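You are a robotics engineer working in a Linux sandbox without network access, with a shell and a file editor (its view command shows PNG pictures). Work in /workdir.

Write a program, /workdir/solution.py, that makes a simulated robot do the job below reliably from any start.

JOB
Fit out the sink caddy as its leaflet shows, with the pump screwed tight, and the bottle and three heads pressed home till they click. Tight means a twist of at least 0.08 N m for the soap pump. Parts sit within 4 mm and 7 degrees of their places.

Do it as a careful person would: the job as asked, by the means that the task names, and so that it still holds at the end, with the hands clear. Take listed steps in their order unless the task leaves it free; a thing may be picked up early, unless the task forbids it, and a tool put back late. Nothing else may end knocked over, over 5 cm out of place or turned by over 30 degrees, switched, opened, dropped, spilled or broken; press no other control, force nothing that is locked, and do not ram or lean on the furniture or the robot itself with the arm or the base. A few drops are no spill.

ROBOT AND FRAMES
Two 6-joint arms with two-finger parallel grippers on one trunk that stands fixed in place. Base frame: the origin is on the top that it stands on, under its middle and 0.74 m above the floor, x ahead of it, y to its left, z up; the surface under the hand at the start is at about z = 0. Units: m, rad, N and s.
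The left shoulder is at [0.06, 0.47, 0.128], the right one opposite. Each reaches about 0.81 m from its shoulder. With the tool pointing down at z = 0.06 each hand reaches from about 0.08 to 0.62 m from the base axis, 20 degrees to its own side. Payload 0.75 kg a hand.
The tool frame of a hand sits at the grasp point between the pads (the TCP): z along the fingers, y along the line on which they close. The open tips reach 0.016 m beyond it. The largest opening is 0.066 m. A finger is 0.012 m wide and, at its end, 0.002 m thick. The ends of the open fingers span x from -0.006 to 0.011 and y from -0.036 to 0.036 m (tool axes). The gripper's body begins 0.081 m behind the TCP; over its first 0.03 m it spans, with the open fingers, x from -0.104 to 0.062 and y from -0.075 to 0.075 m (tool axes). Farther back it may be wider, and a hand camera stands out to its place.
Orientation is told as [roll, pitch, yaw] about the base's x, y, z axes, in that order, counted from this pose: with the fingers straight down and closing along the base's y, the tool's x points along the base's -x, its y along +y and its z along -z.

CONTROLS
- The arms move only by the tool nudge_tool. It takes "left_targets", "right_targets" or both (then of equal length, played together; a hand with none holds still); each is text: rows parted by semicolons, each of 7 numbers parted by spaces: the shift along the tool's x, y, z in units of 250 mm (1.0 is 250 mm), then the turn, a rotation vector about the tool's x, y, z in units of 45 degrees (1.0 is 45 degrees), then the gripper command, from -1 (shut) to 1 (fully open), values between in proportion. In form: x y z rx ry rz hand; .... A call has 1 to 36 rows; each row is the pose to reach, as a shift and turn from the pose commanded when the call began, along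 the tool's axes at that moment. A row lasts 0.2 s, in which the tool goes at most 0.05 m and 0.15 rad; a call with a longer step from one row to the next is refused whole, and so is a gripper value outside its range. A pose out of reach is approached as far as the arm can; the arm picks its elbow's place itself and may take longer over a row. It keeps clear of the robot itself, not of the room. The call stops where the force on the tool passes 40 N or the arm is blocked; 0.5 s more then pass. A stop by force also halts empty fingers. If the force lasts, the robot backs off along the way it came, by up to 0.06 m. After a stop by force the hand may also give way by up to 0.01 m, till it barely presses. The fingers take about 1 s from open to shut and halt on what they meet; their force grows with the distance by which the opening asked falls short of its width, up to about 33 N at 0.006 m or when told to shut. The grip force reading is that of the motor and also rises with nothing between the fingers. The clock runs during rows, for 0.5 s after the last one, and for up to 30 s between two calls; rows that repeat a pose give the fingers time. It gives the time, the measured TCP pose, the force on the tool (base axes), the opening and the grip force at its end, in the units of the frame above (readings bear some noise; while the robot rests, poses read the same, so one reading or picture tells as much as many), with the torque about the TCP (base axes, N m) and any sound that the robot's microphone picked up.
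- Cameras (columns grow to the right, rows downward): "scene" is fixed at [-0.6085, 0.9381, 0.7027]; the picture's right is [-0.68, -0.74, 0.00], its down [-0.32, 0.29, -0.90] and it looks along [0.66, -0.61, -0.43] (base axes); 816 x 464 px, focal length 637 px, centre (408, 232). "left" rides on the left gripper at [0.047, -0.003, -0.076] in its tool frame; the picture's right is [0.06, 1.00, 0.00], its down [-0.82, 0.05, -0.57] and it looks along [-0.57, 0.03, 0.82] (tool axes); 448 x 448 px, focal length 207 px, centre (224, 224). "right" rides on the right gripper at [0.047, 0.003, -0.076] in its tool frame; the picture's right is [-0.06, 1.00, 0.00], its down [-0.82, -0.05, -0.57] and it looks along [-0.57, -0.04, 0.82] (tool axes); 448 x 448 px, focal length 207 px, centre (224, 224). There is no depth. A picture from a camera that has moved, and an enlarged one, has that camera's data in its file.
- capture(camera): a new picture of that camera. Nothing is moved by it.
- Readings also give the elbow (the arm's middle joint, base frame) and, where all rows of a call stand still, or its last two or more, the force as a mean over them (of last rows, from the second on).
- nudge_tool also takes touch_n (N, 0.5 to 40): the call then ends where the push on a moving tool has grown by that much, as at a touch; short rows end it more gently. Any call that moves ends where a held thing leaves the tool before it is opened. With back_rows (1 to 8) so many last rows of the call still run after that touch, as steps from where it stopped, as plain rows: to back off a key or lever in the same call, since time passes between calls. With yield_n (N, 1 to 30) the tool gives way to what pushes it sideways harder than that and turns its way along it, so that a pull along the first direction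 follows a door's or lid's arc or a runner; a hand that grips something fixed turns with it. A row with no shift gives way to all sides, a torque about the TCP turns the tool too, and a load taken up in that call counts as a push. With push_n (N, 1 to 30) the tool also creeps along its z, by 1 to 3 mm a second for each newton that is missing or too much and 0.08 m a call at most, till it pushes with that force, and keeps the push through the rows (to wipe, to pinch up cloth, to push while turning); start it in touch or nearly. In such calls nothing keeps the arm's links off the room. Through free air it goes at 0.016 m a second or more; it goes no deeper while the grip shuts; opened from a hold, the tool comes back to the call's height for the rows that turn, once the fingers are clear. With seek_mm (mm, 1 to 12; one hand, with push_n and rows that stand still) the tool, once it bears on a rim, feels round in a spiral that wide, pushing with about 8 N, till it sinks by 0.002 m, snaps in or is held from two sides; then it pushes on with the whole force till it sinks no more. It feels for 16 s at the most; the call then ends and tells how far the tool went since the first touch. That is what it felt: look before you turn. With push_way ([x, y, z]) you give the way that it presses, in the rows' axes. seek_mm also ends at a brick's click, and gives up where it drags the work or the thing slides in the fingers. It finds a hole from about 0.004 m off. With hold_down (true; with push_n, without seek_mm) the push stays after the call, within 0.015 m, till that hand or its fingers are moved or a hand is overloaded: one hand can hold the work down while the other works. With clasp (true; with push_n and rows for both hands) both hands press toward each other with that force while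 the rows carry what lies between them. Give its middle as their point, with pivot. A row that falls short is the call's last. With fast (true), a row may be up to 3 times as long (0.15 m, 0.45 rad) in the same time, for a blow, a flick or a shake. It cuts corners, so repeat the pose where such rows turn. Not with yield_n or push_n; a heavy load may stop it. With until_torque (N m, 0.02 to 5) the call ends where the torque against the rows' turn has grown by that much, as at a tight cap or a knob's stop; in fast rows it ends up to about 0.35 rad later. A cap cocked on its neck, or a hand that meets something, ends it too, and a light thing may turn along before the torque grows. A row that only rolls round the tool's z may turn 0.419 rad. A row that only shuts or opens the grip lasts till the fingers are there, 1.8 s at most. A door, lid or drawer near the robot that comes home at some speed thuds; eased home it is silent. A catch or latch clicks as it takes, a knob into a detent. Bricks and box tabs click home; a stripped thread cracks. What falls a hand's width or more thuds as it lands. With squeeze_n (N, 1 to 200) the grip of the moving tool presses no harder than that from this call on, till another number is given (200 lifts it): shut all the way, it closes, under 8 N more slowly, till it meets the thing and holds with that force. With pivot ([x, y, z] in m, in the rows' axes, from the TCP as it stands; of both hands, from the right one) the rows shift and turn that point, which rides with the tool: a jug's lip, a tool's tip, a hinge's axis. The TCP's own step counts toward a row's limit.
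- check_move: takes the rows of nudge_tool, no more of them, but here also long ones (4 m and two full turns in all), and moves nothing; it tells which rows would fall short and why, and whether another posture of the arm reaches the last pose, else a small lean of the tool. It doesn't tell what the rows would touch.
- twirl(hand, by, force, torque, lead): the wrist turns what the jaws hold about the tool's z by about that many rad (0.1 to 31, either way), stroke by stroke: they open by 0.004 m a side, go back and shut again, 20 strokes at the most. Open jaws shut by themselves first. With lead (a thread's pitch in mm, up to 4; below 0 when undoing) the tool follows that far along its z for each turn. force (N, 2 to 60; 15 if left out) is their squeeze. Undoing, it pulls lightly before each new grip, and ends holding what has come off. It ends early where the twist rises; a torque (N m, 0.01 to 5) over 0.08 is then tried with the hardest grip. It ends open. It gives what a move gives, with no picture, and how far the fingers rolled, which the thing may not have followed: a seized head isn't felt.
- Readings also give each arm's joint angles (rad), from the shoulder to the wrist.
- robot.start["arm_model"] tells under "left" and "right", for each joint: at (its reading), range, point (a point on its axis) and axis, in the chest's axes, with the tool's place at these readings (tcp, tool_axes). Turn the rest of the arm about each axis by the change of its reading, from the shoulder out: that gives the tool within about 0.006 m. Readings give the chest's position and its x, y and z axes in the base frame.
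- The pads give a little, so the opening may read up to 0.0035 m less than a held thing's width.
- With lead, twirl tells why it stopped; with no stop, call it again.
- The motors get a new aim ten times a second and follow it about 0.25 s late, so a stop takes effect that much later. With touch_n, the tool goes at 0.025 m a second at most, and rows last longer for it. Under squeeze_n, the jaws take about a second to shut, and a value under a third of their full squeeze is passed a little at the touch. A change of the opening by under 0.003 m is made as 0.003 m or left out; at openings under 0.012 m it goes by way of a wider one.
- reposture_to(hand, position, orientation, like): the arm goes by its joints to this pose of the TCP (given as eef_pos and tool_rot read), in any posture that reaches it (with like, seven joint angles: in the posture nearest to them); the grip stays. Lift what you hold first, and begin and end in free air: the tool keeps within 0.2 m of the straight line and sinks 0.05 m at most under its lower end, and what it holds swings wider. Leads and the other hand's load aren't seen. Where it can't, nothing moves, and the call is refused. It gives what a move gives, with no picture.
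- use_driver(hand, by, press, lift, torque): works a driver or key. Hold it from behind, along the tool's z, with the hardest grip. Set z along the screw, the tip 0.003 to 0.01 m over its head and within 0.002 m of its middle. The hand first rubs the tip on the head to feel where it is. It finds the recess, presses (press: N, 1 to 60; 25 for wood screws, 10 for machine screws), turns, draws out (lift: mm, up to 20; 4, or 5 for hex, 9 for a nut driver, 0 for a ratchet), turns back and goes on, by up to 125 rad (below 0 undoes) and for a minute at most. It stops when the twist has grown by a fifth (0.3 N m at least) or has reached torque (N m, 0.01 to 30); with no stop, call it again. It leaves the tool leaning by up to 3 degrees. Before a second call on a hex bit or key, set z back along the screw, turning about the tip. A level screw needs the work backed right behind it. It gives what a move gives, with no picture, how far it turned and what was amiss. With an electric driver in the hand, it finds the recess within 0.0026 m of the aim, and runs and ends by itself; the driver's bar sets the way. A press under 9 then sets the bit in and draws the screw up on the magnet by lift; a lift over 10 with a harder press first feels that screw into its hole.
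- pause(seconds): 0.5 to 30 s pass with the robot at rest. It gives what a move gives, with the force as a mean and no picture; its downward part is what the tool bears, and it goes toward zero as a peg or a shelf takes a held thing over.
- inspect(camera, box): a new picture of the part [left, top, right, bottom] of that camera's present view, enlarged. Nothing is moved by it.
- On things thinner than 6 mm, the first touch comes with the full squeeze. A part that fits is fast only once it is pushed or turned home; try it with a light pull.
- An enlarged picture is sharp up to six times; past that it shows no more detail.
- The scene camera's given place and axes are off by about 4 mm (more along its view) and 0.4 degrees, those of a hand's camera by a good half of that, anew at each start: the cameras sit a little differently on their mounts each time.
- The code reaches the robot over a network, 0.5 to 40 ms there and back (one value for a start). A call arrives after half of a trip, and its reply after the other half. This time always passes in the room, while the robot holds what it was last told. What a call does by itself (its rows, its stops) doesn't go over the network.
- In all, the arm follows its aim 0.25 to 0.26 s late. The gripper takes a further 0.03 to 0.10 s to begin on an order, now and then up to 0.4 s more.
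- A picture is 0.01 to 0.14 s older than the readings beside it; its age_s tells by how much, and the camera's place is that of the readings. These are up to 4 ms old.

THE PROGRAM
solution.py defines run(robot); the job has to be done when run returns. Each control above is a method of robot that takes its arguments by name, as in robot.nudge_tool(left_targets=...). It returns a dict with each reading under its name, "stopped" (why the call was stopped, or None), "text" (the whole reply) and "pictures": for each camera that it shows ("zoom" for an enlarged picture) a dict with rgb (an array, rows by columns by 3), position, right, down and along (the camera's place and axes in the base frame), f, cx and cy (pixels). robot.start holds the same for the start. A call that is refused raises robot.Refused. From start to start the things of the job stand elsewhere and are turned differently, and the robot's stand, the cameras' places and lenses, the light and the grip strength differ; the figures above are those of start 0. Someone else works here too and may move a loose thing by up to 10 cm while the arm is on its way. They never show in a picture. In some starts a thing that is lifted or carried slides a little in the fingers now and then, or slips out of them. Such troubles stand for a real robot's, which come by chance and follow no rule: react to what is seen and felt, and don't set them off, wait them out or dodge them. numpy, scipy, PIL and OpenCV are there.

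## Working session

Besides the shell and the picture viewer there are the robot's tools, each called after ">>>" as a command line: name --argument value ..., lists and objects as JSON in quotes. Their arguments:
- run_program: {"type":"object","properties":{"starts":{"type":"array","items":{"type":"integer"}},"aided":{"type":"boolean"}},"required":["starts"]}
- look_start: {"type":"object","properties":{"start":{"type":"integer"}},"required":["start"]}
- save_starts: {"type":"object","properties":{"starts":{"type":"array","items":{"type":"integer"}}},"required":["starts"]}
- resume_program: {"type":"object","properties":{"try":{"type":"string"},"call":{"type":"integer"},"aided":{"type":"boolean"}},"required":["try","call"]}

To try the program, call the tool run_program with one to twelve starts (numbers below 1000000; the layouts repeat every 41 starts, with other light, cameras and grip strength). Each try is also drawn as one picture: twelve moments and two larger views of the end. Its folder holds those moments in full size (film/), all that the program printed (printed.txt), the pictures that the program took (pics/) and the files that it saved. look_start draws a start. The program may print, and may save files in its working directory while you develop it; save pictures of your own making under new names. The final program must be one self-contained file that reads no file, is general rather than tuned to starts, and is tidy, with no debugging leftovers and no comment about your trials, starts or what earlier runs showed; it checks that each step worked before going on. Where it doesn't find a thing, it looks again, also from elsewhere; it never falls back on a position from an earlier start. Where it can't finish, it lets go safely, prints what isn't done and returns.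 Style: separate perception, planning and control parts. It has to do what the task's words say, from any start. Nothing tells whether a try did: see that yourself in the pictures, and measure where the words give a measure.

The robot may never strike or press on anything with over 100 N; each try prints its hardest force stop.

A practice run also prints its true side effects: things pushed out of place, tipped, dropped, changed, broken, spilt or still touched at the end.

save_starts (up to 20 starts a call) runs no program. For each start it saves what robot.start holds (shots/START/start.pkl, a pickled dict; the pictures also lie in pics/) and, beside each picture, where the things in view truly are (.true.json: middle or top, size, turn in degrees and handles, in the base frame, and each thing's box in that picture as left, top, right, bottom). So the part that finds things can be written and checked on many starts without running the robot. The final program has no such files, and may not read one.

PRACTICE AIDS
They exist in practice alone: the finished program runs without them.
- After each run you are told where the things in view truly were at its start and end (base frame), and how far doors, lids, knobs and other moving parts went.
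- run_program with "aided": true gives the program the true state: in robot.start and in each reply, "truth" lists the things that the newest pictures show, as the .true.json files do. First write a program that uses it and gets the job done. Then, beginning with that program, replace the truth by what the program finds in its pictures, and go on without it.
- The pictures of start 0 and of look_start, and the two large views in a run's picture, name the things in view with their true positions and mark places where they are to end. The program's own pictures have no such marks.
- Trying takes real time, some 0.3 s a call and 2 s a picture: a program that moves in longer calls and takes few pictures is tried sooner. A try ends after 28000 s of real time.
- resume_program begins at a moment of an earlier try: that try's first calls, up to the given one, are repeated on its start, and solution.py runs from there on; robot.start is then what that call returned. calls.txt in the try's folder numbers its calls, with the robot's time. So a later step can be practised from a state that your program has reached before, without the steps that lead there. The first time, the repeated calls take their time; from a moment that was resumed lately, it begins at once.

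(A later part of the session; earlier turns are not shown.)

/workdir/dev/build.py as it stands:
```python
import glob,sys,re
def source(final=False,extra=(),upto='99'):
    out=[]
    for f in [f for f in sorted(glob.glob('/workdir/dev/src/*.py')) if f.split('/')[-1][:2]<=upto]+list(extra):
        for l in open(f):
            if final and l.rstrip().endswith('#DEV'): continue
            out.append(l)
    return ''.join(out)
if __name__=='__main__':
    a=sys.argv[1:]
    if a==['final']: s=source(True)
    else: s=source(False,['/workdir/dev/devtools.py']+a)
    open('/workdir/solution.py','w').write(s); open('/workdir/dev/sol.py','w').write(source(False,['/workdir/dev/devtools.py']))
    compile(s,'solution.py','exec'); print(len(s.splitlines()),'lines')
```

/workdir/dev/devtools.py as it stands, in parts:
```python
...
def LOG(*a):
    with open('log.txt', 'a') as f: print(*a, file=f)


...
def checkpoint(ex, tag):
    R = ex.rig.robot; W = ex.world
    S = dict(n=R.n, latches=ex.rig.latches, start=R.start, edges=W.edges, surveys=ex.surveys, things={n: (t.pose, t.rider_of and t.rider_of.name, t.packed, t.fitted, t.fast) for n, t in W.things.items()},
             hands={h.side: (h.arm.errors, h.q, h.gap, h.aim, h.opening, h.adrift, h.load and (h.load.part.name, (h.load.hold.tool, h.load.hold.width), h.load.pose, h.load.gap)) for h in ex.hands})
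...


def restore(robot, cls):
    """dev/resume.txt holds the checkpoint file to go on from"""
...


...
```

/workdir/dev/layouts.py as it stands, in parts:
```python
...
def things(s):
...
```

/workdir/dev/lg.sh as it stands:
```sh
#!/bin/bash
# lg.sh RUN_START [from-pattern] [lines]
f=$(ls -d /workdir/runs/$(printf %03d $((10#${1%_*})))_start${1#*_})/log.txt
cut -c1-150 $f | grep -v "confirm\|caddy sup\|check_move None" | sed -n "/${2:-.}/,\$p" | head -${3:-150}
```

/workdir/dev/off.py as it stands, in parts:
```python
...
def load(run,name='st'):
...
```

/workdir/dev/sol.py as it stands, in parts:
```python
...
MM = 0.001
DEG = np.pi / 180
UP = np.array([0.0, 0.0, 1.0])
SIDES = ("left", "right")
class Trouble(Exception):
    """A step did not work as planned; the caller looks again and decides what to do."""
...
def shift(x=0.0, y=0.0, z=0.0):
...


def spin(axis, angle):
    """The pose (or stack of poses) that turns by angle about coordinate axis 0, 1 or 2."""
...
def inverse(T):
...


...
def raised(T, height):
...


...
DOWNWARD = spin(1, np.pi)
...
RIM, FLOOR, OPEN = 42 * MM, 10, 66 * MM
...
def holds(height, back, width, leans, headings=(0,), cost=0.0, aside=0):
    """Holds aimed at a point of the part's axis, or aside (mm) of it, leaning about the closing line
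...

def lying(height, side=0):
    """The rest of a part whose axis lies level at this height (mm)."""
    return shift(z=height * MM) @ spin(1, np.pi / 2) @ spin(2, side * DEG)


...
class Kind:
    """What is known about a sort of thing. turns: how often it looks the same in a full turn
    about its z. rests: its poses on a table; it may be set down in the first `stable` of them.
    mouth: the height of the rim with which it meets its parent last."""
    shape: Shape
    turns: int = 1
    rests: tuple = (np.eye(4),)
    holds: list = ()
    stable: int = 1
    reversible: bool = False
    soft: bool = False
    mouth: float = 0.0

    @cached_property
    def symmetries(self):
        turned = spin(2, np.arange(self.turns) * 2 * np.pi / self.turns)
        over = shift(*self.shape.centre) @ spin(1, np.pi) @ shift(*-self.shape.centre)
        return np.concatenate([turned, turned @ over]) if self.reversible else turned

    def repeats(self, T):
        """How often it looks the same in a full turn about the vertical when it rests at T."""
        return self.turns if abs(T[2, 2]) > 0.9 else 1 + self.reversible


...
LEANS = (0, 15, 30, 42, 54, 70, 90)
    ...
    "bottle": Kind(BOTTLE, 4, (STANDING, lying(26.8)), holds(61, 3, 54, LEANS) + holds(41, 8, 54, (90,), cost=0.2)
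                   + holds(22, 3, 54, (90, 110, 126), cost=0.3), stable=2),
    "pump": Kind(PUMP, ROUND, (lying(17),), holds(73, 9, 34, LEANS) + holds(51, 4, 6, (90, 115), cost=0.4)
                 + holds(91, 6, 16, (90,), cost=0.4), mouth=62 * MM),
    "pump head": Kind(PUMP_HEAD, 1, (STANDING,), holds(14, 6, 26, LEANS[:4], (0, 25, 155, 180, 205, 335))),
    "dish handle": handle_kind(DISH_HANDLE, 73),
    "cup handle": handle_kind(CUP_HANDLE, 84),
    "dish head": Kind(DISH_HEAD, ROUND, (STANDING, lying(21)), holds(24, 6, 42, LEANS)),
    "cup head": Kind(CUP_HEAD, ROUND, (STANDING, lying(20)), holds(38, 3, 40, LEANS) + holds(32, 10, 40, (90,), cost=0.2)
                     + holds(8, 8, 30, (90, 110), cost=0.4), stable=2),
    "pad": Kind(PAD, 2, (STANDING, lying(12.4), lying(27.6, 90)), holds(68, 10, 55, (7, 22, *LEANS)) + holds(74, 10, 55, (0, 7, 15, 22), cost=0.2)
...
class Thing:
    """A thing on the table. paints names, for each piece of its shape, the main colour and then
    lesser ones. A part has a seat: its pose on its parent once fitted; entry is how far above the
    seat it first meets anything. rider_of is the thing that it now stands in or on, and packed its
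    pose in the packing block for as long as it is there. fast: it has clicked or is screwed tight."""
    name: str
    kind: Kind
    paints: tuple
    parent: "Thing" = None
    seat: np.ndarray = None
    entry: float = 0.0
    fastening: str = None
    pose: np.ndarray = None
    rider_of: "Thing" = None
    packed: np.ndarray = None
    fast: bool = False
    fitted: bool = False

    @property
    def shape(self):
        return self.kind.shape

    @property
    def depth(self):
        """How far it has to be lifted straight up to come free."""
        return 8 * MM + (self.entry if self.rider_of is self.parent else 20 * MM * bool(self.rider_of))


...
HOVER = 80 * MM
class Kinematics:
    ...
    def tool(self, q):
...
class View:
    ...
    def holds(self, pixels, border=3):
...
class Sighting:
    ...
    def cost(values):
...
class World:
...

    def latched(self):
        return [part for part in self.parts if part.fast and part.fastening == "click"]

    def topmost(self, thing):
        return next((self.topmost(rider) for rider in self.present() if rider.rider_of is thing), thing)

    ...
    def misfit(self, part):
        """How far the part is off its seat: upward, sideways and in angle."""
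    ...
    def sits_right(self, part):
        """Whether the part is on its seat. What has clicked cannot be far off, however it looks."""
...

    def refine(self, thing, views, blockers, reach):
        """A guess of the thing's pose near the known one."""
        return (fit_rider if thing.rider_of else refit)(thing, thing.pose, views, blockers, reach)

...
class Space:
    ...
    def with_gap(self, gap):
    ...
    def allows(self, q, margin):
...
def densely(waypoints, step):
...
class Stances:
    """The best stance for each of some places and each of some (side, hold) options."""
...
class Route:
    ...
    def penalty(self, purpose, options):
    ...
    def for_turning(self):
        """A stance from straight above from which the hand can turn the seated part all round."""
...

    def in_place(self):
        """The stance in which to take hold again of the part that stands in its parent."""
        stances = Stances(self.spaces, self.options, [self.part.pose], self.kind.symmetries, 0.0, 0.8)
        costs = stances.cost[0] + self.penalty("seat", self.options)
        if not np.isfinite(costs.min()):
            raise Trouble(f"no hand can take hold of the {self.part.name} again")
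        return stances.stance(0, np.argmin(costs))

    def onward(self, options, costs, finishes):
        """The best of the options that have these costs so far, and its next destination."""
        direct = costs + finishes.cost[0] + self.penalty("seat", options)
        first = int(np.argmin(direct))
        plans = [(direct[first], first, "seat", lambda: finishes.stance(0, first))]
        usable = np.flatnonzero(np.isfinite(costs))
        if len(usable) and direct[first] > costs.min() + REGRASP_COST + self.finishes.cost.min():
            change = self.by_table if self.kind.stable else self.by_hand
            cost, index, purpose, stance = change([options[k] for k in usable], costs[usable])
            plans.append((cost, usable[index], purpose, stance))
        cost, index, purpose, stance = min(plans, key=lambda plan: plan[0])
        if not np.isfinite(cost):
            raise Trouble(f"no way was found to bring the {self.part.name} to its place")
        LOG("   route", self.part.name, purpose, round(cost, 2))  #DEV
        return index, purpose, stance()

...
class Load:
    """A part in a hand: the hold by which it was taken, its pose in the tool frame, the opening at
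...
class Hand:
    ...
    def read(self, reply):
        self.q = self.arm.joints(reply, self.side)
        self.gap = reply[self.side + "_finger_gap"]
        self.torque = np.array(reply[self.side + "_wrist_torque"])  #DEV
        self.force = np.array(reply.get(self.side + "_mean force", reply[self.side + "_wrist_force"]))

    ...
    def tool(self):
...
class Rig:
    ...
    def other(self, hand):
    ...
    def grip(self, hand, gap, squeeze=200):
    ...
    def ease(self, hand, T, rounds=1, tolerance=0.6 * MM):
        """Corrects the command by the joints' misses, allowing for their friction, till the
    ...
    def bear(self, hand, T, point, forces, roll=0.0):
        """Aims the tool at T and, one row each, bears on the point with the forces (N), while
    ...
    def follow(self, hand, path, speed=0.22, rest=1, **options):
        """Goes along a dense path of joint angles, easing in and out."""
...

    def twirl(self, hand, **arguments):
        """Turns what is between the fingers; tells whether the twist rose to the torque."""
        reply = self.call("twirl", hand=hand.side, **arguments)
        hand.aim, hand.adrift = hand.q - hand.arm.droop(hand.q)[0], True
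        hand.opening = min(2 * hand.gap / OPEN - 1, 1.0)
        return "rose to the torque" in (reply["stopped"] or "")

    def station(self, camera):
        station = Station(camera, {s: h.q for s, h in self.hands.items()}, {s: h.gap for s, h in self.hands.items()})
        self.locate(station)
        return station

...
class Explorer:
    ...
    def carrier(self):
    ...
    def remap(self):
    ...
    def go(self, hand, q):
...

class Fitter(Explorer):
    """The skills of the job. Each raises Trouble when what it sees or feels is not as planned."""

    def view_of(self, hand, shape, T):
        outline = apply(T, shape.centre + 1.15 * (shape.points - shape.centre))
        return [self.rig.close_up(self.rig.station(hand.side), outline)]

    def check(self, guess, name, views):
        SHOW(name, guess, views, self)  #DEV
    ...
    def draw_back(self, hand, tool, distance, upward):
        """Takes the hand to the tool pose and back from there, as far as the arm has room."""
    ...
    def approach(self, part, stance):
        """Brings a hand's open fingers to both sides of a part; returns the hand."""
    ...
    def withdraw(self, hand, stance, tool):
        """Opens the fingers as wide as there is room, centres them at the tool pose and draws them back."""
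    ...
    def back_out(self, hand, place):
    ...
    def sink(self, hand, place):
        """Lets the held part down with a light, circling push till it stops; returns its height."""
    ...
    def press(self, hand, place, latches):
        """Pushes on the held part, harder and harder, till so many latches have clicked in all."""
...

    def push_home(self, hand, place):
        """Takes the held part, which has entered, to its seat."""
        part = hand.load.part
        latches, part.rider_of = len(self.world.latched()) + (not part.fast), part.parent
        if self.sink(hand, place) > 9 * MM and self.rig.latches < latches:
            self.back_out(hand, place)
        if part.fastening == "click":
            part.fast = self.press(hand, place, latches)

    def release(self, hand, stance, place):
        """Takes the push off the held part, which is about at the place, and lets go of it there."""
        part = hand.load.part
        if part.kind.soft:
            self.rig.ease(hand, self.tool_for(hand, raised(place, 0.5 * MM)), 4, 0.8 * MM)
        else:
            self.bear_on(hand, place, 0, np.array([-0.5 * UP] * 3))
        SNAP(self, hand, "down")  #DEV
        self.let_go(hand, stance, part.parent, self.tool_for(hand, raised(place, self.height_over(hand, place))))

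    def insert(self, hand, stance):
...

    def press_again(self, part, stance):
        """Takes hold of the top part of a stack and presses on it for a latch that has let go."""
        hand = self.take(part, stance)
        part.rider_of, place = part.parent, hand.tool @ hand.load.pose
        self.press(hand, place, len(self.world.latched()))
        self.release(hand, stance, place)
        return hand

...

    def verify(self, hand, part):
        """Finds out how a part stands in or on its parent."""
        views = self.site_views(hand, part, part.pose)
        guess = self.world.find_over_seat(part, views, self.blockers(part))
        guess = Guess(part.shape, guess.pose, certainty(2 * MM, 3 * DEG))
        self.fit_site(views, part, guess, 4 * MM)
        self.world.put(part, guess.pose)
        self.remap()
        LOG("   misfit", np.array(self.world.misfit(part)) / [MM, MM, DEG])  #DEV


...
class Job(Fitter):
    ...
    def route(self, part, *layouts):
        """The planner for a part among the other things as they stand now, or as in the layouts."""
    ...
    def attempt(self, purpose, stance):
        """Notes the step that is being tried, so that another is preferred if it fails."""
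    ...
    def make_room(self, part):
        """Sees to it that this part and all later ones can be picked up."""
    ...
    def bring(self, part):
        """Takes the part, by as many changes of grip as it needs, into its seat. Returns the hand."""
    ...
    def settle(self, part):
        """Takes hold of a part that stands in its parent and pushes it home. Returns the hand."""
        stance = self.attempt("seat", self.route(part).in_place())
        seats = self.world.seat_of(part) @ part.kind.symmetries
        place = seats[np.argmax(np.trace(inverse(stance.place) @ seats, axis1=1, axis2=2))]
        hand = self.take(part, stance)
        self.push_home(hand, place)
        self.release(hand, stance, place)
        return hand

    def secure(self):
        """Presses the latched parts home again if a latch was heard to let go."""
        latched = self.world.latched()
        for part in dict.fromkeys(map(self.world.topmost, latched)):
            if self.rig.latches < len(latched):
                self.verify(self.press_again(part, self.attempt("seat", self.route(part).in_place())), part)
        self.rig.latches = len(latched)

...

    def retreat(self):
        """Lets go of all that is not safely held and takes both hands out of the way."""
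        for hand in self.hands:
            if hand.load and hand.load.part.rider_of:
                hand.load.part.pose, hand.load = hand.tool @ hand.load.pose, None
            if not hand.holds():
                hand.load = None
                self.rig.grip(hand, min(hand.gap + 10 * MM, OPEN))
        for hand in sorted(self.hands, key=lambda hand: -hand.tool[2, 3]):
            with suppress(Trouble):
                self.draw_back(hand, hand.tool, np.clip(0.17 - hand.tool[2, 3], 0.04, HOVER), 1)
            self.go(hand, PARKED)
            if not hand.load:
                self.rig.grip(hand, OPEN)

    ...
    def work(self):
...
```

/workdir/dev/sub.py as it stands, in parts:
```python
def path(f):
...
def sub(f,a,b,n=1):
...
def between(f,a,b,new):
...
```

```bash
cd /workdir; cat dev/sub.py; python3 - <<'E'
import sys; sys.path.insert(0,'dev')
from sub import *
# parts
sub('15_parts','''def lying(height, side=0):''','''def pushes(height, gap, headings=(0,)):
    """Holds in which the fingertips, this far apart (mm), stand just over a face at this height."""
    return holds(height, 19, gap - 12, (0, 15, 30), headings)


def lying(height, side=0):''')
sub('15_parts','''    mouth: float = 0.0

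''','''    mouth: float = 0.0
    pushes: list = ()

''')
sub('15_parts','''holds(22, 3, 54, (90, 110, 126), cost=0.3), stable=2),''','''holds(22, 3, 54, (90, 110, 126), cost=0.3), stable=2, pushes=pushes(81.8, 34, (0, 45))),''')
sub('15_parts','''mouth=62 * MM),''','''mouth=62 * MM, pushes=pushes(82, 24)),''')
sub('15_parts','''(0, 25, 155, 180, 205, 335))),''','''(0, 25, 155, 180, 205, 335)),
                      pushes=pushes(20.7, 12, range(0, 360, 45))),''')
sub('15_parts','''holds(24, 6, 42, LEANS)),''','''holds(24, 6, 42, LEANS), pushes=pushes(43.3, 12)),''')
sub('15_parts','''holds(8, 8, 30, (90, 110), cost=0.4), stable=2),''','''holds(8, 8, 30, (90, 110), cost=0.4), stable=2, pushes=pushes(60, 12)),''')
sub('15_parts','''entry is how far above the''','''entry is how far above the''')
# world
between('45_world','    def latched(self):','    def topmost(','''    def latching(self, part):
        """The parts up to this one that click home."""
        return [other for other in self.parts[:self.parts.index(part) + 1] if other.fastening == "click"]

''')
# planner
between('55_regrasp','    def in_place(self):','    def onward(','''    def roll_span(self, side, q):
        """Between which rolls of the wrist, on either side of the present one, the hand is free."""
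        rolls = np.linspace(-2.8, 2.8, 57)
        free = self.spaces[side].with_gap(OPEN).allows(np.c_[np.tile(q[:5], (len(rolls), 1)), rolls], 2 * MM)
        blocked = rolls[~free]
        low, high = blocked[blocked < q[5]].max(initial=-2.9) + 0.1, blocked[blocked >= q[5]].min(initial=2.9) - 0.1
        if high - low < 0.5:
            raise Trouble(f"there is no room to turn the {self.part.name}")
        return low, high

    def in_place(self, purpose, holds):
        """The best stance, with one of these holds, at the part that stands in its parent."""
        options = [(side, hold) for side in SIDES for hold in holds]
        stances = Stances(self.spaces, options, [self.part.pose], self.kind.symmetries, 0.0, 0.8)
        costs = stances.cost[0] + self.penalty(purpose, options)
        if not np.isfinite(costs.min()):
            raise Trouble(f"no hand can get at the {self.part.name} again")
        return stances.stance(0, np.argmin(costs))

''')
# control
sub('70_control','''        self.torque = np.array(reply[self.side + "_wrist_torque"])  #DEV
''','''        self.torque = np.array(reply[self.side + "_wrist_torque"])
''')
between('70_control','    def twirl(','    def station(','')
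# skills
between('85_skills','    def push_home(','    def release(','''    def push_home(self, hand, place):
        """Takes the held part, which has entered, to its seat."""
        part = hand.load.part
        latches, part.rider_of = self.rig.latches + 1, part.parent
        if self.sink(hand, place) > 9 * MM and self.rig.latches < latches:
            self.back_out(hand, place)
        if part.fastening == "click":
            self.press(hand, place, latches)

''')
between('85_skills','    def press_again(','    def verify(','''    def push(self, part, stance, latches):
        """Presses on the top part of a stack with the fingertips. Returns the hand."""
        hand = self.approach(part, stance)
        place, part.pose = part.pose, None
        hand.load = Load(part, stance.hold, inverse(stance.hold.tool), hand.gap)
        self.remap()
        self.press(hand, place, latches)
        hand.load, part.pose = None, place
        self.draw_back(hand, hand.tool, HOVER, stance.upward)
        self.rig.grip(hand, OPEN)
        self.remap()
        return hand

    def turn(self, hand, axis, angle):
        """Turns the hand about the upright axis, bearing down lightly. Returns the twist that it meets."""
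        T = upright(hand.tool, axis)
        self.rig.bear(hand, T, T[:3, 3], np.tile(-6 * UP, (int(angle / 0.13) + 3, 1)), hand.arm.sign * angle)
        LOG("   turn", round(angle, 2), hand.tool[:3, 3] * 1e3, hand.force, round(hand.torque[2], 2))  #DEV
        return hand.torque[2]

    def screw(self, part, stance, route):
        """Turns the part down its thread, stroke by stroke, in a grip that slips once it is tight.
        Returns the hand."""
        hand = self.approach(part, stance)
        axis, sign, turned = (part.pose @ stance.hold.tool)[:3, 3], hand.arm.sign, 0.0
        first, last = route.roll_span(hand.side, hand.q)[::int(sign)]
        while not part.fast and turned < THREAD + 8:
            self.rig.grip(hand, stance.hold.gap)
            self.rig.follow(hand, densely([hand.q, np.r_[hand.q[:5], first]], 0.02))
            height = stance.tool[2, 3] - PITCH * min(turned, THREAD) / (2 * np.pi)
            self.rig.ease(hand, upright(raised(hand.tool, height - hand.tool[2, 3]), axis), 3, 1 * MM)
            self.rig.grip(hand, 0, 14 if turned < THREAD + 2 else 22)
            for angle in (0, 0, 0.15)[2 * (turned > 0):]:
                self.turn(hand, axis, angle)
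            while not part.fast and sign * (last - hand.q[5]) > 0.3:
                angle = min(sign * (last - hand.q[5]) - 0.15, 1.2)
                part.fast = self.turn(hand, axis, angle) > TIGHT and self.turn(hand, axis, 0.2) > TIGHT
                turned += angle
        self.withdraw(hand, stance, upright(hand.tool, axis))
        return hand

''')
sub('85_skills','''DABS = ''','''THREAD, PITCH, TIGHT = 4 * np.pi, 3 * MM, 0.14
DABS = ''')
sub('85_skills','''class Fitter(Explorer):''','''def upright(tool, axis):
    """The tool at its height and roll, pointing straight down the vertical through this point."""
    return shift(*axis[:2], tool[2, 3]) @ spin(2, np.arctan2(-tool[1, 0], -tool[0, 0])) @ DOWNWARD


class Fitter(Explorer):''')
# job
sub('90_job','''self.attempt("seat", self.route(part).in_place())
        seats''','''self.attempt("seat", self.route(part).in_place("seat", part.kind.holds))
        seats''')
between('90_job','    def secure(','    def retreat(','''    def secure(self, part):
        """Presses on the stacks that have latches till all have clicked or borne the hardest push."""
        due = self.world.latching(part)
        for top in dict.fromkeys(map(self.world.topmost, due[::-1])):
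            if self.rig.latches < len(due):
                stance = self.attempt("push", self.route(top).in_place("push", top.kind.pushes))
                self.verify(self.push(top, stance, len(due)), top)
        if part in due:
            part.fast = self.rig.latches >= len(due) or self.world.misfit(part)[0] < 2 * MM
        self.rig.latches = sum(other.fast for other in due)

    def fit_part(self, part):
        """One try at fitting a part; it counts as fitted once it is seen to sit right."""
        self.make_room(part)
        if part.pose is None and not self.carrier():
            raise Trouble(f"the {part.name} was not found")
        if part.rider_of is not part.parent:
            self.verify(self.bring(part), part)
        elif not self.world.sits_right(part) and not self.world.ready_to_fasten(part):
            self.verify(self.settle(part), part)
        checkpoint(self, "released")  #DEV
        if part.fastening == "screw" and self.world.ready_to_fasten(part):
            route, part.fast = self.route(part), False
            self.verify(self.screw(part, self.attempt("turn", route.for_turning()), route), part)
        if self.world.ready_to_fasten(part) or not part.fastening:
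            self.secure(part)
        part.fitted = self.world.sits_right(part)

''')
sub('45_world','''    def refine(''','''    def ready_to_fasten(self, part):
        """Whether the part stands so near its seat that it can be clicked or screwed home."""
        height, aside, angle = self.misfit(part)
        return bool(part.fastening) and height < 9 * MM and aside < 6 * MM and angle < 10 * DEG

    def refine(''')
E
sed -i 's/S.get(.latches., len(W.latched()))/S.get("latches", sum(p.fast for p in W.parts if p.fastening == "click"))/' dev/devtools.py dev/src/devtools.py 2>/dev/null; grep -n "latched()" -r dev/src dev/*.py; cat > dev/x9.py <<'E'
def run(robot):
    job, _ = restore(robot, Job); job.prepare = lambda: None
    del job.world.parts[5:]
    job.work()
E
python3 dev/build.py dev/x9.py; python3 -c "
import pickle;S=pickle.load(open('runs/038_start23/cp_323.pkl','rb'));print(S.get('latches'), {k:v[3:] for k,v in S['things'].items()}); print([S['start']['arm_model'][s]['axis'][0] for s in ('left','right')])"
```

```text
def path(f):
    if not f.endswith('.py'): f += '.py'
    return '/workdir/dev/' + (f if f.startswith('dev') else 'src/' + f)
def sub(f,a,b,n=1):
    p=path(f); s=open(p).read(); assert s.count(a)>=1,(f,a); s=s.replace(a,b) if n==0 else s.replace(a,b,n); open(p,'w').write(s)
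def between(f,a,b,new):
    p=path(f); s=open(p).read(); i=s.index(a); j=s.index(b,i) if b else len(s); open(p,'w').write(s[:i]+new+s[j:])
dev/sol.py:2377:        latches, part.rider_of = len(self.world.latched()) + (not part.fast), part.parent
dev/sol.py:2405:        self.press(hand, place, len(self.world.latched()))
dev/sol.py:2518:        latched = self.world.latched()
dev/sol.py:2726:    ex.rig.latches = S.get('latches', len(W.latched())); ex.remap()
2791 lines
None {'caddy': (False, False), 'leaflet': (False, False), 'block': (False, False), 'first divider': (np.True_, False), 'second divider': (np.True_, False), 'bottle': (np.True_, True), 'pump': (False, False), 'pump head': (False, False), 'dish handle': (False, False), 'cup handle': (False, False), 'dish head': (False, False), 'cup head': (False, False), 'blue pad': (False, False), 'yellow pad': (False, False), 'red pad': (False, False)}
[[0.0, 0.0, -1.0], [0.0, 0.0, 1.0]]
```

```bash
cd /workdir; python3 - <<'E'
import sys; sys.path.insert(0,'dev')
from sub import *
sub('85_skills','for angle in (0, 0, 0.15)[2 * (turned > 0):]:','for angle in (0, 0, 0.15):')
E
python3 dev/build.py dev/x9.py
```

```text
2791 lines
```

>>> resume_program --try "038_start23" --call 323

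```text
start 23: the program ran to its end; ended at 688 s after 151 calls; force stops 1, the hardest at 40 N; side effects: none; picture: runs/051_start23/film.png
truly, at the start (base frame, m): sink caddy middle [0.419, -0.032, 0.021], turned 97.0 degrees; caddy divider middle [0.341, 0.382, 0.032], turned -55.0 degrees; caddy divider middle [0.367, 0.345, 0.032], turned -55.0 degrees; washing-up pad middle [0.212, 0.182, 0.013], turned -41.0 degrees; washing-up pad middle [0.14, -0.003, 0.013], turned -10.0 degrees; washing-up pad middle [0.254, -0.046, 0.013], turned -66.0 degrees; dish brush handle middle [0.292, -0.249, 0.054], turned -102.0 degrees; cup brush handle middle [0.342, -0.276, 0.064], turned -121.0 degrees; dish soap bottle middle [0.201, 0.355, 0.027], turned -44.0 degrees; soap pump middle [0.552, 0.366, 0.017], turned 68.0 degrees; pump head middle [0.442, -0.346, 0.011], turned 23.0 degrees; dish brush head middle [0.521, -0.288, 0.022], turned -170.0 degrees; cup brush head middle [0.404, -0.276, 0.02], turned -96.0 degrees; caddy leaflet middle [0.615, 0.005, 0.133], turned -93.0 degrees; packing block middle [0.367, 0.345, 0.034], turned -55.0 degrees
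truly, at the end (base frame, m): sink caddy middle [0.418, -0.031, 0.021], turned 97.0 degrees; caddy divider middle [0.419, -0.036, 0.038], turned 97.0 degrees; caddy divider middle [0.422, -0.071, 0.038], turned -83.0 degrees; washing-up pad middle [0.212, 0.182, 0.013], turned -41.0 degrees; washing-up pad middle [0.14, -0.003, 0.013], turned -10.0 degrees; washing-up pad middle [0.254, -0.046, 0.013], turned -66.0 degrees; dish brush handle middle [0.292, -0.249, 0.054], turned -102.0 degrees; cup brush handle middle [0.342, -0.276, 0.064], turned -121.0 degrees; dish soap bottle middle [0.431, -0.144, 0.058], turned 96.0 degrees; soap pump middle [0.431, -0.144, 0.083], turned 129.0 degrees; pump head middle [0.429, -0.13, 0.133], turned 97.0 degrees; dish brush head middle [0.521, -0.288, 0.022], turned -170.0 degrees; cup brush head middle [0.404, -0.276, 0.02], turned -96.0 degrees; packing block middle [0.365, 0.346, 0.034], turned -55.0 degrees
All parts are fitted.
```

```bash
cd /workdir; dev/lg.sh 51_23; cat runs/051_start23/printed.txt | tail
```

```text
CHECKPOINT pump 323 t 475.4 cpu 0
CHECKPOINT released 323 t 475.4 cpu 1
   turning [ inf 0.03]
   turn right lean 0 up 0.0 cost 0.03 [ 426.35 -144.51  121.49]
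  [1] pump sup 0.90 seen 250 moved [-1.   0.7 -1.2] mm [-0.   0.7  0. ] deg
  [2] pump sup 0.91 seen 280 moved [-0.2  0.1  0.1] mm [-0.   0.3 -0. ] deg
   eased in [-0.03 -0.37 -0.38] [ 2.2  2.2 -0.2]
   turn 0 [ 425.79 -143.98  123.35] [0.08 0.25 1.73] 0.0
   turn 0 [ 425.8  -143.98  123.25] [0.29 0.17 4.28] 0.0
   turn 0.15 [ 425.69 -143.78  123.25] [-1.5 -0.8  3.3] -0.02
   turn 1.2 [ 426.01 -143.95  122.56] [0.  1.5 3.4] 0.04
   turn 1.2 [ 426.01 -143.75  121.97] [1.4 2.3 3.3] 0.0
   turn 1.2 [ 426.23 -144.04  121.5 ] [-1.2  0.5  3.6] 0.05
   turn 1.2 [ 426.08 -143.79  120.77] [0.3 0.2 4.4] 0.04
   turn 0.53 [ 426.15 -143.7   120.44] [-0.7 -1.1  8.7] 0.07
   turn 0 [ 427.42 -143.26  118.99] [0.68 0.94 3.65] -0.01
   turn 0 [ 427.42 -143.27  118.99] [0.71 1.18 5.54] -0.02
   turn 0.15 [ 427.44 -143.44  118.9 ] [3.  2.3 4.4] -0.01
   turn 1.2 [ 426.97 -144.96  118.58] [-1.5 -0.3  3.9] -0.01
   turn 1.2 [ 425.28 -145.    118.  ] [-3.3 -2.   6.8] 0.04
   turn 1.2 [ 424.69 -143.61  117.29] [-0.9 -1.4  5.1] 0.03
   turn 1.2 [ 425.35 -142.5   116.53] [2.1 1.3 1.9] 0.03
   turn 0.54 [ 426.33 -142.68  116.21] [1.4 1.9 7.8] 0.02
   turn 0 [ 426.1  -143.81  117.11] [-1.32 -0.97  3.34] -0.02
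   turn 0 [ 426.13 -143.79  117.14] [-1.8  -1.22  3.95] -0.02
   turn 0.15 [ 426.11 -143.82  117.02] [-0.2 -0.1  4.1] 0.0
   turn 1.2 [ 426.02 -143.81  116.49] [0.9 1.9 4. ] 0.04
   call 378 nudge_tool None {'heard': 'pop'}
   turn 1.2 [ 424.58 -145.94  115.36] [-3.  -2.7  3.4] 0.15
   turn 0.2 [ 425.26 -144.82  114.84] [-0.3 -2.4  4.2] 0.29
  [5] bottle sup 1.00 seen 208 moved [ 0.6  0.4 -0.9] mm [-0.4  0.3  0.1] deg
  [6] pump sup 0.89 seen 436 moved [-0.1 -0.3 -0.1] mm [-0.4  0.1 -0. ] deg
   misfit [0.21 1.24 0.35]
   push right lean 1 up 0.0 cost 0.04 [ 426.4  -144.01  131.78]
  [7] pump sup 0.85 seen 250 moved [-0.1  0.7 -0.5] mm [ 0.5 -0.   0. ] deg
  [8] pump sup 0.94 seen 272 moved [-0.4 -0.1  0.4] mm [-0.1  0.2  0.1] deg
   eased in [-0.08 -1.24 -0.31] [-0.6 -1.3 -0.2]
   bear 10.0 [ 0.87 -1.67 -1.67] [0.2 0.6 7.9] 0.0243
   bear 14.0 [ 1.04 -1.39 -1.87] [-1.13 -0.95 13.8 ] 0.0243
   bear 18.0 [ 0.9  -1.2  -1.98] [-0.57 -0.62 17.06] 0.0243
   bear 22.0 [ 0.81 -0.73 -2.14] [ 0.51 -0.08 20.54] 0.0243
   bear 26.0 [ 0.92 -0.52 -2.34] [ 1.14  0.58 24.14] 0.0243
   bear 30.0 [ 1.22 -1.31 -3.14] [ 1.11  0.13 27.06] 0.024
   bear 34.0 [ 1.2  -1.23 -3.24] [ 2.12  0.16 34.85] 0.024
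   call 409 nudge_tool stopped in row 4 (right hand): the force on the tool passed its limit at 40 N (the readings are from after the stop); the comma
  [11] bottle sup 1.00 seen 200 moved [-0.1  0.7 -1.1] mm [-0.4  0.3 -0.1] deg
  [12] pump sup 0.86 seen 416 moved [ 0.1  0.1 -0.2] mm [ 0.1 -0.  -0.1] deg
   misfit [-0.29  0.88  0.79]
CHECKPOINT pump head 415 t 615.9 cpu 2
   route pump head seat 0.77
   pick right lean 0 up 0.0 cost 0.71 [ 424.74 -351.74   19.99]
  [13] pump head sup 0.99 seen 184 moved [-0.5 -0.3 -0. ] mm [ 0.  -0.  -0.6] deg
  [14] pump head sup 1.00 seen 206 moved [-0.2  0.3 -0. ] mm [ 0.  -0.   0.1] deg
   eased in [-0.26  0.95  0.44] [ 0.4 -0.6 -1.8]
   grasp gap 0.024
  [15] pump head in the hand sup 1.00 seen 164 moved [ 1.2 -0.   0.2] mm [ 0.5  2.2 -0.9] deg
CHECKPOINT picked 432 t 634.2 cpu 4
   route pump head seat 0.06
   seat right lean 1 up 0.0 cost 0.06 [ 426.81 -143.36  141.23]
  [16] pump head in the hand sup 0.96 seen 164 moved [-0.2 -0.3  0.1] mm [ 1.8 -1.4 -0. ] deg
  [19] pump sup 0.87 seen 896 moved [ 0.2 -0.3  0.6] mm [ 0.8 -0.3  0.9] deg
  [20] pump head sup 0.94 seen 492 moved [-0.1 -0.2  0.4] mm [-0.1 -0.3 -0.3] deg
   at 4.0 [-0.2   0.1  15.51] [ 0.8  0.6 -0.9]
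   at 0.0 [ 0.7   0.26 13.4 ] [-0.1 -0.1  1.4]
   at -3.0 [ 0.43 -0.23  9.01] [0.4 0.7 1.9]
   bear 2.0 [-0.48  0.67  7.87] [-0.5 -1.1  3.3] 0.024
   bear 2.0 [-0.5   0.45  7.4 ] [-1.3 -1.1  1. ] 0.024
   bear 3.5 [-0.01 -0.22  6.29] [1.  0.1 5.6] 0.024
   bear 2.9 [-0.14 -0.28  5.98] [-0.1  0.6  3.6] 0.024
   bear 10.0 [-0.53 -0.3   5.89] [-0.18  0.28  6.53] 0.024
   bear 14.0 [-0.33 -0.2   5.5 ] [ 1.6   1.32 10.87] 0.024
   bear 18.0 [-0.14 -0.15  4.22] [-0.16 -0.09 14.88] 0.024
   bear 22.0 [-0.07 -0.36  3.53] [ 0.    0.53 19.14] 0.024
   call 456 nudge_tool None {'heard': 'snap'}
   bear 26.0 [-0.28 -0.49 -0.36] [ 0.71  0.34 22.97] 0.024
   bear 0.5 [ 0.3  -0.51  0.17] [0.58 0.16 4.4 ] 0.024
  [21] snap down
  [24] pump sup 0.93 seen 541 moved [-0.1 -0.9  0.9] mm [ 0.6 -0.2  0.4] deg
  [25] pump head sup 0.95 seen 723 moved [-0.2 -0.1  0.5] mm [ 0.   0.2 -0. ] deg
   misfit [-0.35  0.41  0.71]
CHECKPOINT released 466 t 675.0 cpu 5
All parts are fitted.
```

```bash
cd /workdir; cat > dev/x10.py <<'E'
def TRUTH(job, tag):
    r = job.rig.robot.capture(camera='scene'); h = job.rig.hands['right']
    LOG('TRUTH', tag, [(t['foot_top_z'], t['yaw'], t['tilt']) for t in r['truth'] if t['name'] in ('dish soap bottle', 'soap pump', 'sink caddy')], h.tool[:3, 3] * 1e3, h.force, 'latches', job.rig.latches)


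def run(robot):
    job, _ = restore(robot, Job); W = job.world; rig = job.rig
    bottle, pump = W.things['bottle'], W.things['pump']; hand = rig.hands['right']
    route = job.route(pump); stance = route.for_turning()
    withdraw = job.withdraw; job.withdraw = lambda *a: None
    job.screw(pump, stance, route); TRUTH(job, 'tight')
    axis = (pump.pose @ stance.hold.tool)[:3, 3]; rng = np.random.default_rng(0)
    for cycle in range(14):
        popped = rig.latches < 1
        rig.grip(hand, stance.hold.gap); TRUTH(job, 'opened')
        if popped:
            rig.grip(hand, 0, 20); T = hand.tool
            for h in (2, 4, 6): rig.ease(hand, raised(T, h * MM), 1); TRUTH(job, 'pull')
            for h in (3, 0, 0): rig.ease(hand, raised(T, h * MM), 1)
            TRUTH(job, 'down'); rig.grip(hand, stance.hold.gap); TRUTH(job, 'opened')
            break
        rig.follow(hand, densely([hand.q, np.r_[hand.q[:5], rng.uniform(-0.5, 1.5)]], 0.02))
        off = axis + np.r_[rng.normal(0, 1.0 * MM, 2), 0]
        rig.ease(hand, upright(raised(hand.tool, stance.tool[2, 3] - 5 * MM - hand.tool[2, 3]), off), 3, 1 * MM)
        rig.grip(hand, 0, 30)
        for a in (-0.8, -0.8):
            T = upright(hand.tool, axis); rig.bear(hand, T, T[:3, 3], np.tile(-5 * UP, (9, 1)), a)
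        rig.grip(hand, 0, 14); TRUTH(job, 'loosened')
        for a in (0, 1.2, 1.2, 0.2): job.turn(hand, axis, a)
        TRUTH(job, 'tight')
E
python3 dev/build.py dev/x10.py
```

```text
2817 lines
```

>>> resume_program --try "038_start23" --call 323 --aided true

```text
start 23: the program crashed; ended at 824 s after 230 calls; force stops 0; side effects: caddy pump is still touched; picture: runs/052_start23/film.png
truly, at the start (base frame, m): sink caddy middle [0.419, -0.032, 0.021], turned 97.0 degrees; caddy divider middle [0.341, 0.382, 0.032], turned -55.0 degrees; caddy divider middle [0.367, 0.345, 0.032], turned -55.0 degrees; washing-up pad middle [0.212, 0.182, 0.013], turned -41.0 degrees; washing-up pad middle [0.14, -0.003, 0.013], turned -10.0 degrees; washing-up pad middle [0.254, -0.046, 0.013], turned -66.0 degrees; dish brush handle middle [0.292, -0.249, 0.054], turned -102.0 degrees; cup brush handle middle [0.342, -0.276, 0.064], turned -121.0 degrees; dish soap bottle middle [0.201, 0.355, 0.027], turned -44.0 degrees; soap pump middle [0.552, 0.366, 0.017], turned 68.0 degrees; pump head middle [0.442, -0.346, 0.011], turned 23.0 degrees; dish brush head middle [0.521, -0.288, 0.022], turned -170.0 degrees; cup brush head middle [0.404, -0.276, 0.02], turned -96.0 degrees; caddy leaflet middle [0.615, 0.005, 0.133], turned -93.0 degrees; packing block middle [0.367, 0.345, 0.034], turned -55.0 degrees
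truly, at the end (base frame, m): sink caddy middle [0.424, -0.038, 0.021], turned 98.0 degrees; caddy divider middle [0.424, -0.042, 0.038], turned 98.0 degrees; caddy divider middle [0.429, -0.077, 0.038], turned -82.0 degrees; washing-up pad middle [0.212, 0.182, 0.013], turned -41.0 degrees; washing-up pad middle [0.14, -0.003, 0.013], turned -10.0 degrees; washing-up pad middle [0.254, -0.046, 0.013], turned -66.0 degrees; dish brush handle middle [0.292, -0.249, 0.054], turned -102.0 degrees; cup brush handle middle [0.342, -0.276, 0.064], turned -121.0 degrees; dish soap bottle middle [0.439, -0.15, 0.058], turned 97.0 degrees; soap pump middle [0.439, -0.15, 0.083], turned 136.0 degrees; pump head middle [0.442, -0.346, 0.011], turned 23.0 degrees; dish brush head middle [0.521, -0.288, 0.022], turned -170.0 degrees; cup brush head middle [0.404, -0.276, 0.02], turned -96.0 degrees; caddy leaflet middle [0.615, 0.005, 0.133], turned -93.0 degrees; packing block middle [0.365, 0.346, 0.034], turned -55.0 degrees
Traceback (most recent call last):
  File "solution.py", line 2816, in run
    for a in (0, 1.2, 1.2, 0.2): job.turn(hand, axis, a)
                                 ~~~~~~~~^^^^^^^^^^^^^^^
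  File "solution.py", line 2440, in turn
    self.rig.bear(hand, T, T[:3, 3], np.tile(-6 * UP, (int(angle / 0.13) + 3, 1)), hand.arm.sign * angle)
    ~~~~~~~~~~~~~^^^^^^^^^^^^^^^^^^^^^^^^^^^^^^^^^^^^^^^^^^^^^^^^^^^^^^^^^^^^^^^^^^^^^^^^^^^^^^^^^^^^^^^^
  File "solution.py", line 1894, in bear
    self.send(hand, np.vstack([ramp, aims]))
    ~~~~~~~~~^^^^^^^^^^^^^^^^^^^^^^^^^^^^^^^
  File "solution.py", line 1837, in send
    raise Trouble(reply["stopped"] or "the arm fell short of a pose")
<run_path>.Trouble: stopped in row 5 (right hand): the held thing left the tool; the commanded pose is now the measured one
```

```bash
cd /workdir; cut -c1-200 runs/052_start23/log.txt | grep -v "check_move\|turn 0 " | tail -n +22; cat runs/052_start23/printed.txt | tail
```

```text
   turn 1.2 [ 424.24 -144.05  112.31] [-0.9 -0.2  2.6] 0.34
   turn 0.2 [ 424.41 -143.57  111.59] [-1.6 -1.6 11.7] 0.34
TRUTH tight [([0.0, 0.042], 97.0, 0), ([0.01, 0.106], 96.0, 0), ([0.031, 0.135], 129.0, 0)] [ 424.41 -143.57  111.59] [-1.6 -1.6 11.7] latches 1
TRUTH opened [([0.0, 0.042], 97.0, 0), ([0.01, 0.106], 96.0, 0), ([0.031, 0.135], 129.0, 0)] [ 425.86 -144.77  110.18] [-0.77 -0.4   2.58] latches 1
TRUTH loosened [([0.0, 0.042], 97.0, 0), ([0.01, 0.106], 96.0, 0), ([0.031, 0.135], -140.0, 0)] [ 425.97 -146.1   118.32] [-1.8  -1.73  3.58] latches 1
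   turn 1.2 [ 424.4  -144.61  117.7 ] [-1.6 -0.9  4.6] 0.07
   turn 1.2 [ 420.97 -138.45  115.81] [-0.7  1.3  2.5] 0.14
   turn 0.2 [ 420.36 -135.63  115.64] [0.1 4.6 9.5] 0.22
TRUTH tight [([0.0, 0.042], 97.0, 0), ([0.01, 0.106], 96.0, 0), ([0.031, 0.135], 129.0, 0)] [ 420.36 -135.63  115.64] [0.1 4.6 9.5] latches 1
TRUTH opened [([0.0, 0.042], 97.0, 0), ([0.01, 0.106], 96.0, 0), ([0.031, 0.135], 129.0, 0)] [ 427.16 -145.84  113.47] [0.66 1.35 2.24] latches 1
TRUTH loosened [([0.0, 0.042], 97.0, 0), ([0.01, 0.106], 96.0, 0), ([0.031, 0.135], -140.0, 0)] [ 424.85 -143.71  117.45] [-2.05 -0.94  3.68] latches 1
   turn 1.2 [ 426.26 -142.75  116.67] [2.5 2.6 5.3] 0.06
   turn 1.2 [ 425.96 -144.7   114.63] [-0.6 -0.6  1.5] 0.32
   turn 0.2 [ 425.83 -144.33  113.41] [-0.8 -1.5  8.2] 0.36
TRUTH tight [([0.0, 0.042], 97.0, 0), ([0.01, 0.106], 96.0, 0), ([0.031, 0.135], 129.0, 0)] [ 425.83 -144.33  113.41] [-0.8 -1.5  8.2] latches 1
TRUTH opened [([0.0, 0.042], 97.0, 0), ([0.01, 0.106], 96.0, 0), ([0.031, 0.135], 129.0, 0)] [ 425.24 -145.03  112.05] [-0.06 -0.19  2.33] latches 1
TRUTH loosened [([0.0, 0.042], 97.0, 0), ([0.01, 0.106], 96.0, 0), ([0.031, 0.135], -140.0, 0)] [ 426.25 -143.37  117.02] [0.33 0.91 6.88] latches 1
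   turn 1.2 [ 427.21 -143.89  116.33] [1.6 1.6 9.1] 0.04
   turn 1.2 [ 425.25 -143.51  114.3 ] [1.8 1.5 5.9] 0.21
   turn 0.2 [ 424.06 -141.51  114.19] [0.4 2.1 4.2] 0.18
TRUTH tight [([0.0, 0.042], 97.0, 0), ([0.01, 0.106], 96.0, 0), ([0.031, 0.135], 129.0, 0)] [ 424.06 -141.51  114.19] [0.4 2.1 4.2] latches 1
TRUTH opened [([0.0, 0.042], 97.0, 0), ([0.01, 0.106], 96.0, 0), ([0.031, 0.135], 129.0, 0)] [ 426.1  -145.07  111.02] [-1.15 -0.26  0.79] latches 1
TRUTH loosened [([0.0, 0.042], 97.0, 0), ([0.01, 0.106], 96.0, 0), ([0.031, 0.135], -140.0, 0)] [ 425.58 -145.57  117.02] [-2.43 -1.78  9.99] latches 1
   turn 1.2 [ 425.15 -143.91  116.37] [-0.5  1.3  6.9] 0.03
   turn 1.2 [ 421.37 -134.78  115.81] [3.9 7.8 2.8] 0.14
   turn 0.2 [ 422.21 -133.1   116.14] [4.8 8.9 2.4] 0.16
TRUTH tight [([0.0, 0.042], 95.0, 0), ([0.01, 0.106], 95.0, 0), ([0.031, 0.135], 128.0, 0)] [ 422.21 -133.1   116.14] [4.8 8.9 2.4] latches 1
TRUTH opened [([0.0, 0.042], 95.0, 0), ([0.01, 0.106], 95.0, 0), ([0.031, 0.135], 128.0, 0)] [ 427.52 -145.69  114.19] [1.14 1.96 1.24] latches 1
TRUTH loosened [([0.0, 0.042], 96.0, 0), ([0.01, 0.106], 95.0, 0), ([0.031, 0.135], -141.0, 0)] [ 425.67 -145.69  117.12] [-2.39 -1.52  3.32] latches 1
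   turn 1.2 [ 426.95 -147.61  116.54] [-3.8 -3.3  8.8] 0.03
   turn 1.2 [ 428.26 -153.76  115.  ] [-6.3 -7.9  6.8] 0.28
   turn 0.2 [ 428.77 -155.84  115.14] [ -9.  -11.5  14.4] 0.45
TRUTH tight [([0.0, 0.044], 96.0, 1), ([0.01, 0.108], 95.0, 1), ([0.031, 0.136], 128.0, 1)] [ 428.77 -155.84  115.14] [ -9.  -11.5  14.4] latches 1
TRUTH opened [([0.0, 0.042], 96.0, 0), ([0.01, 0.106], 95.0, 0), ([0.031, 0.135], 128.0, 0)] [ 425.94 -146.14  110.97] [-2.38 -3.62  3.79] latches 1
TRUTH loosened [([0.0, 0.043], 96.0, 0), ([0.01, 0.107], 95.0, 0), ([0.031, 0.136], -142.0, 1)] [ 423.1  -144.73  119.22] [-5.58 -3.86  8.49] latches 1
   turn 1.2 [ 425.87 -143.77  118.16] [1.1 1.7 1.8] 0.06
   turn 1.2 [ 427.77 -147.06  115.93] [ 0.6 -0.9  7.3] 0.16
   turn 0.2 [ 428.39 -147.51  115.32] [-1.2 -1.4  4.8] 0.21
TRUTH tight [([0.0, 0.042], 96.0, 0), ([0.01, 0.106], 95.0, 0), ([0.031, 0.135], 128.0, 0)] [ 428.39 -147.51  115.32] [-1.2 -1.4  4.8] latches 1
TRUTH opened [([0.0, 0.042], 96.0, 0), ([0.01, 0.106], 95.0, 0), ([0.031, 0.135], 128.0, 0)] [ 427.33 -146.81  114.04] [-0.58 -1.14  1.85] latches 1
TRUTH loosened [([0.0, 0.042], 96.0, 0), ([0.01, 0.106], 95.0, 0), ([0.031, 0.135], -140.0, 0)] [ 422.38 -143.55  116.89] [-5.29 -3.05  8.41] latches 1
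   turn 1.2 [ 427.14 -143.45  116.25] [2.7 3.2 6.5] 0.07
   turn 1.2 [ 428.03 -147.61  114.54] [ 0.1 -2.   2.9] 0.27
   turn 0.2 [ 430.14 -148.96  114.67] [-0.3 -2.9  7.5] 0.27
TRUTH tight [([0.0, 0.042], 96.0, 0), ([0.01, 0.106], 95.0, 0), ([0.031, 0.135], 128.0, 0)] [ 430.14 -148.96  114.67] [-0.3 -2.9  7.5] latches 1
TRUTH opened [([0.0, 0.042], 96.0, 0), ([0.01, 0.106], 95.0, 0), ([0.031, 0.135], 128.0, 0)] [ 427.43 -146.2   113.52] [-0.29 -0.93  2.28] latches 1
TRUTH loosened [([0.0, 0.043], 96.0, 1), ([0.01, 0.107], 95.0, 1), ([0.031, 0.136], -141.0, 1)] [ 422.8  -144.75  117.52] [-5.99 -4.25  7.34] latches 1
   turn 1.2 [ 425.67 -143.48  116.1 ] [1.4 1.8 1. ] 0.06
   turn 1.2 [ 428.2 -146.6  115. ] [ 1.  -2.   1.8] 0.25
   turn 0.2 [ 429.   -147.19  114.43] [ 0.8 -1.7  9.8] 0.21
TRUTH tight [([0.0, 0.042], 96.0, 0), ([0.01, 0.106], 95.0, 0), ([0.031, 0.135], 128.0, 0)] [ 429.   -147.19  114.43] [ 0.8 -1.7  9.8] latches 1
TRUTH opened [([0.0, 0.042], 96.0, 0), ([0.01, 0.106], 95.0, 0), ([0.031, 0.135], 128.0, 0)] [ 427.36 -145.88  114.14] [ 0.44 -0.47  4.38] latches 1
TRUTH loosened [([0.0, 0.042], 96.0, 0), ([0.01, 0.106], 96.0, 0), ([0.031, 0.135], -141.0, 0)] [ 425.87 -146.6   117.24] [-4.07 -3.94  4.53] latches 1
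   turn 1.2 [ 426.56 -147.    116.63] [-2.3 -3.4  4.1] 0.04
   turn 1.2 [ 429.15 -150.69  114.23] [-2.2 -4.5  2.9] 0.26
   turn 0.2 [ 429.83 -152.99  113.35] [-3.8 -7.3 10.5] 0.21
TRUTH tight [([0.0, 0.042], 96.0, 0), ([0.01, 0.106], 96.0, 0), ([0.031, 0.135], 128.0, 0)] [ 429.83 -152.99  113.35] [-3.8 -7.3 10.5] latches 1
TRUTH opened [([0.0, 0.042], 96.0, 0), ([0.01, 0.106], 96.0, 0), ([0.031, 0.135], 128.0, 0)] [ 425.92 -146.48  111.29] [-1.58 -2.01  3.22] latches 1
TRUTH loosened [([0.0, 0.042], 96.0, 0), ([0.01, 0.106], 96.0, 0), ([0.031, 0.135], -142.0, 0)] [ 424.98 -148.55  116.12] [-7.5  -6.76  5.27] latches 1
   turn 1.2 [ 424.73 -146.51  115.39] [-3.2 -3.5  5.1] 0.06
   turn 1.2 [ 423.51 -135.77  114.89] [2.9 5.7 0.1] 0.13
   turn 0.2 [ 422.9  -135.81  114.59] [3.  6.5 1.5] 0.09
TRUTH tight [([0.0, 0.042], 95.0, 0), ([0.01, 0.106], 94.0, 0), ([0.031, 0.135], 127.0, 0)] [ 422.9  -135.81  114.59] [3.  6.5 1.5] latches 1
TRUTH opened [([0.0, 0.042], 95.0, 0), ([0.01, 0.106], 94.0, 0), ([0.031, 0.135], 127.0, 0)] [ 427.7  -144.7   113.97] [0.73 1.36 0.68] latches 1
TRUTH loosened [([0.0, 0.042], 98.0, 0), ([0.01, 0.106], 97.0, 0), ([0.031, 0.135], -141.0, 0)] [ 432.99 -156.74  120.01] [-4.16 -7.69  5.07] latches 1
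   turn 1.2 [ 428.09 -151.28  119.42] [-3.1 -4.1  5.8] 0.09
   turn 1.2 [ 422.41 -135.15  119.61] [3.2 5.5 2.7] 0.1
   call 553 nudge_tool stopped in row 5 (right hand): the held thing left the tool; the commanded pose is now the measured one {'stopped in row 5 (right hand)': 'the held thing left the tool; the comm
                                 ~~~~~~~~^^^^^^^^^^^^^^^
  File "solution.py", line 2440, in turn
    self.rig.bear(hand, T, T[:3, 3], np.tile(-6 * UP, (int(angle / 0.13) + 3, 1)), hand.arm.sign * angle)
    ~~~~~~~~~~~~~^^^^^^^^^^^^^^^^^^^^^^^^^^^^^^^^^^^^^^^^^^^^^^^^^^^^^^^^^^^^^^^^^^^^^^^^^^^^^^^^^^^^^^^^
  File "solution.py", line 1894, in bear
    self.send(hand, np.vstack([ramp, aims]))
    ~~~~~~~~~^^^^^^^^^^^^^^^^^^^^^^^^^^^^^^^
  File "solution.py", line 1837, in send
    raise Trouble(reply["stopped"] or "the arm fell short of a pose")
<run_path>.Trouble: stopped in row 5 (right hand): the held thing left the tool; the commanded pose is now the measured one
```

```bash
cd /workdir; cat > dev/x10.py <<'E'
def TRUTH(job, tag):
    r = job.rig.robot.capture(camera='scene'); h = job.rig.hands['right']
    LOG('TRUTH', tag, [(t['foot_top_z'], t['yaw'], t['tilt']) for t in r['truth'] if t['name'] in ('dish soap bottle', 'soap pump', 'sink caddy')], h.tool[:3, 3] * 1e3, h.force, 'latches', job.rig.latches)


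def run(robot):
    job, _ = restore(robot, Job); W = job.world; rig = job.rig
    LOG(robot.start.get('heard'), robot.start['t'])
    hand = rig.hands['right']; hand.read(robot.start); hand.opening = -1; hand.adrift = True
    TRUTH(job, 'start'); job.go(hand, hand.q); TRUTH(job, 'aimed')
    rig.grip(hand, 0.046); TRUTH(job, 'opened')
    rig.grip(hand, 0, 20); T = hand.tool
    for h in (2, 4, 6): rig.ease(hand, raised(T, h * MM), 1); TRUTH(job, 'pull')
    for h in (3, 0, 0): rig.ease(hand, raised(T, h * MM), 1)
    TRUTH(job, 'down'); rig.grip(hand, 0.046); TRUTH(job, 'opened')
E
python3 dev/build.py dev/x10.py; grep -h heard runs/*/log.txt | grep -o "'heard': '[^']*'" | sort | uniq -c
```

```text
2802 lines
      8 'heard': 'pop'
     18 'heard': 'snap'
      2 'heard': 'thud'
```

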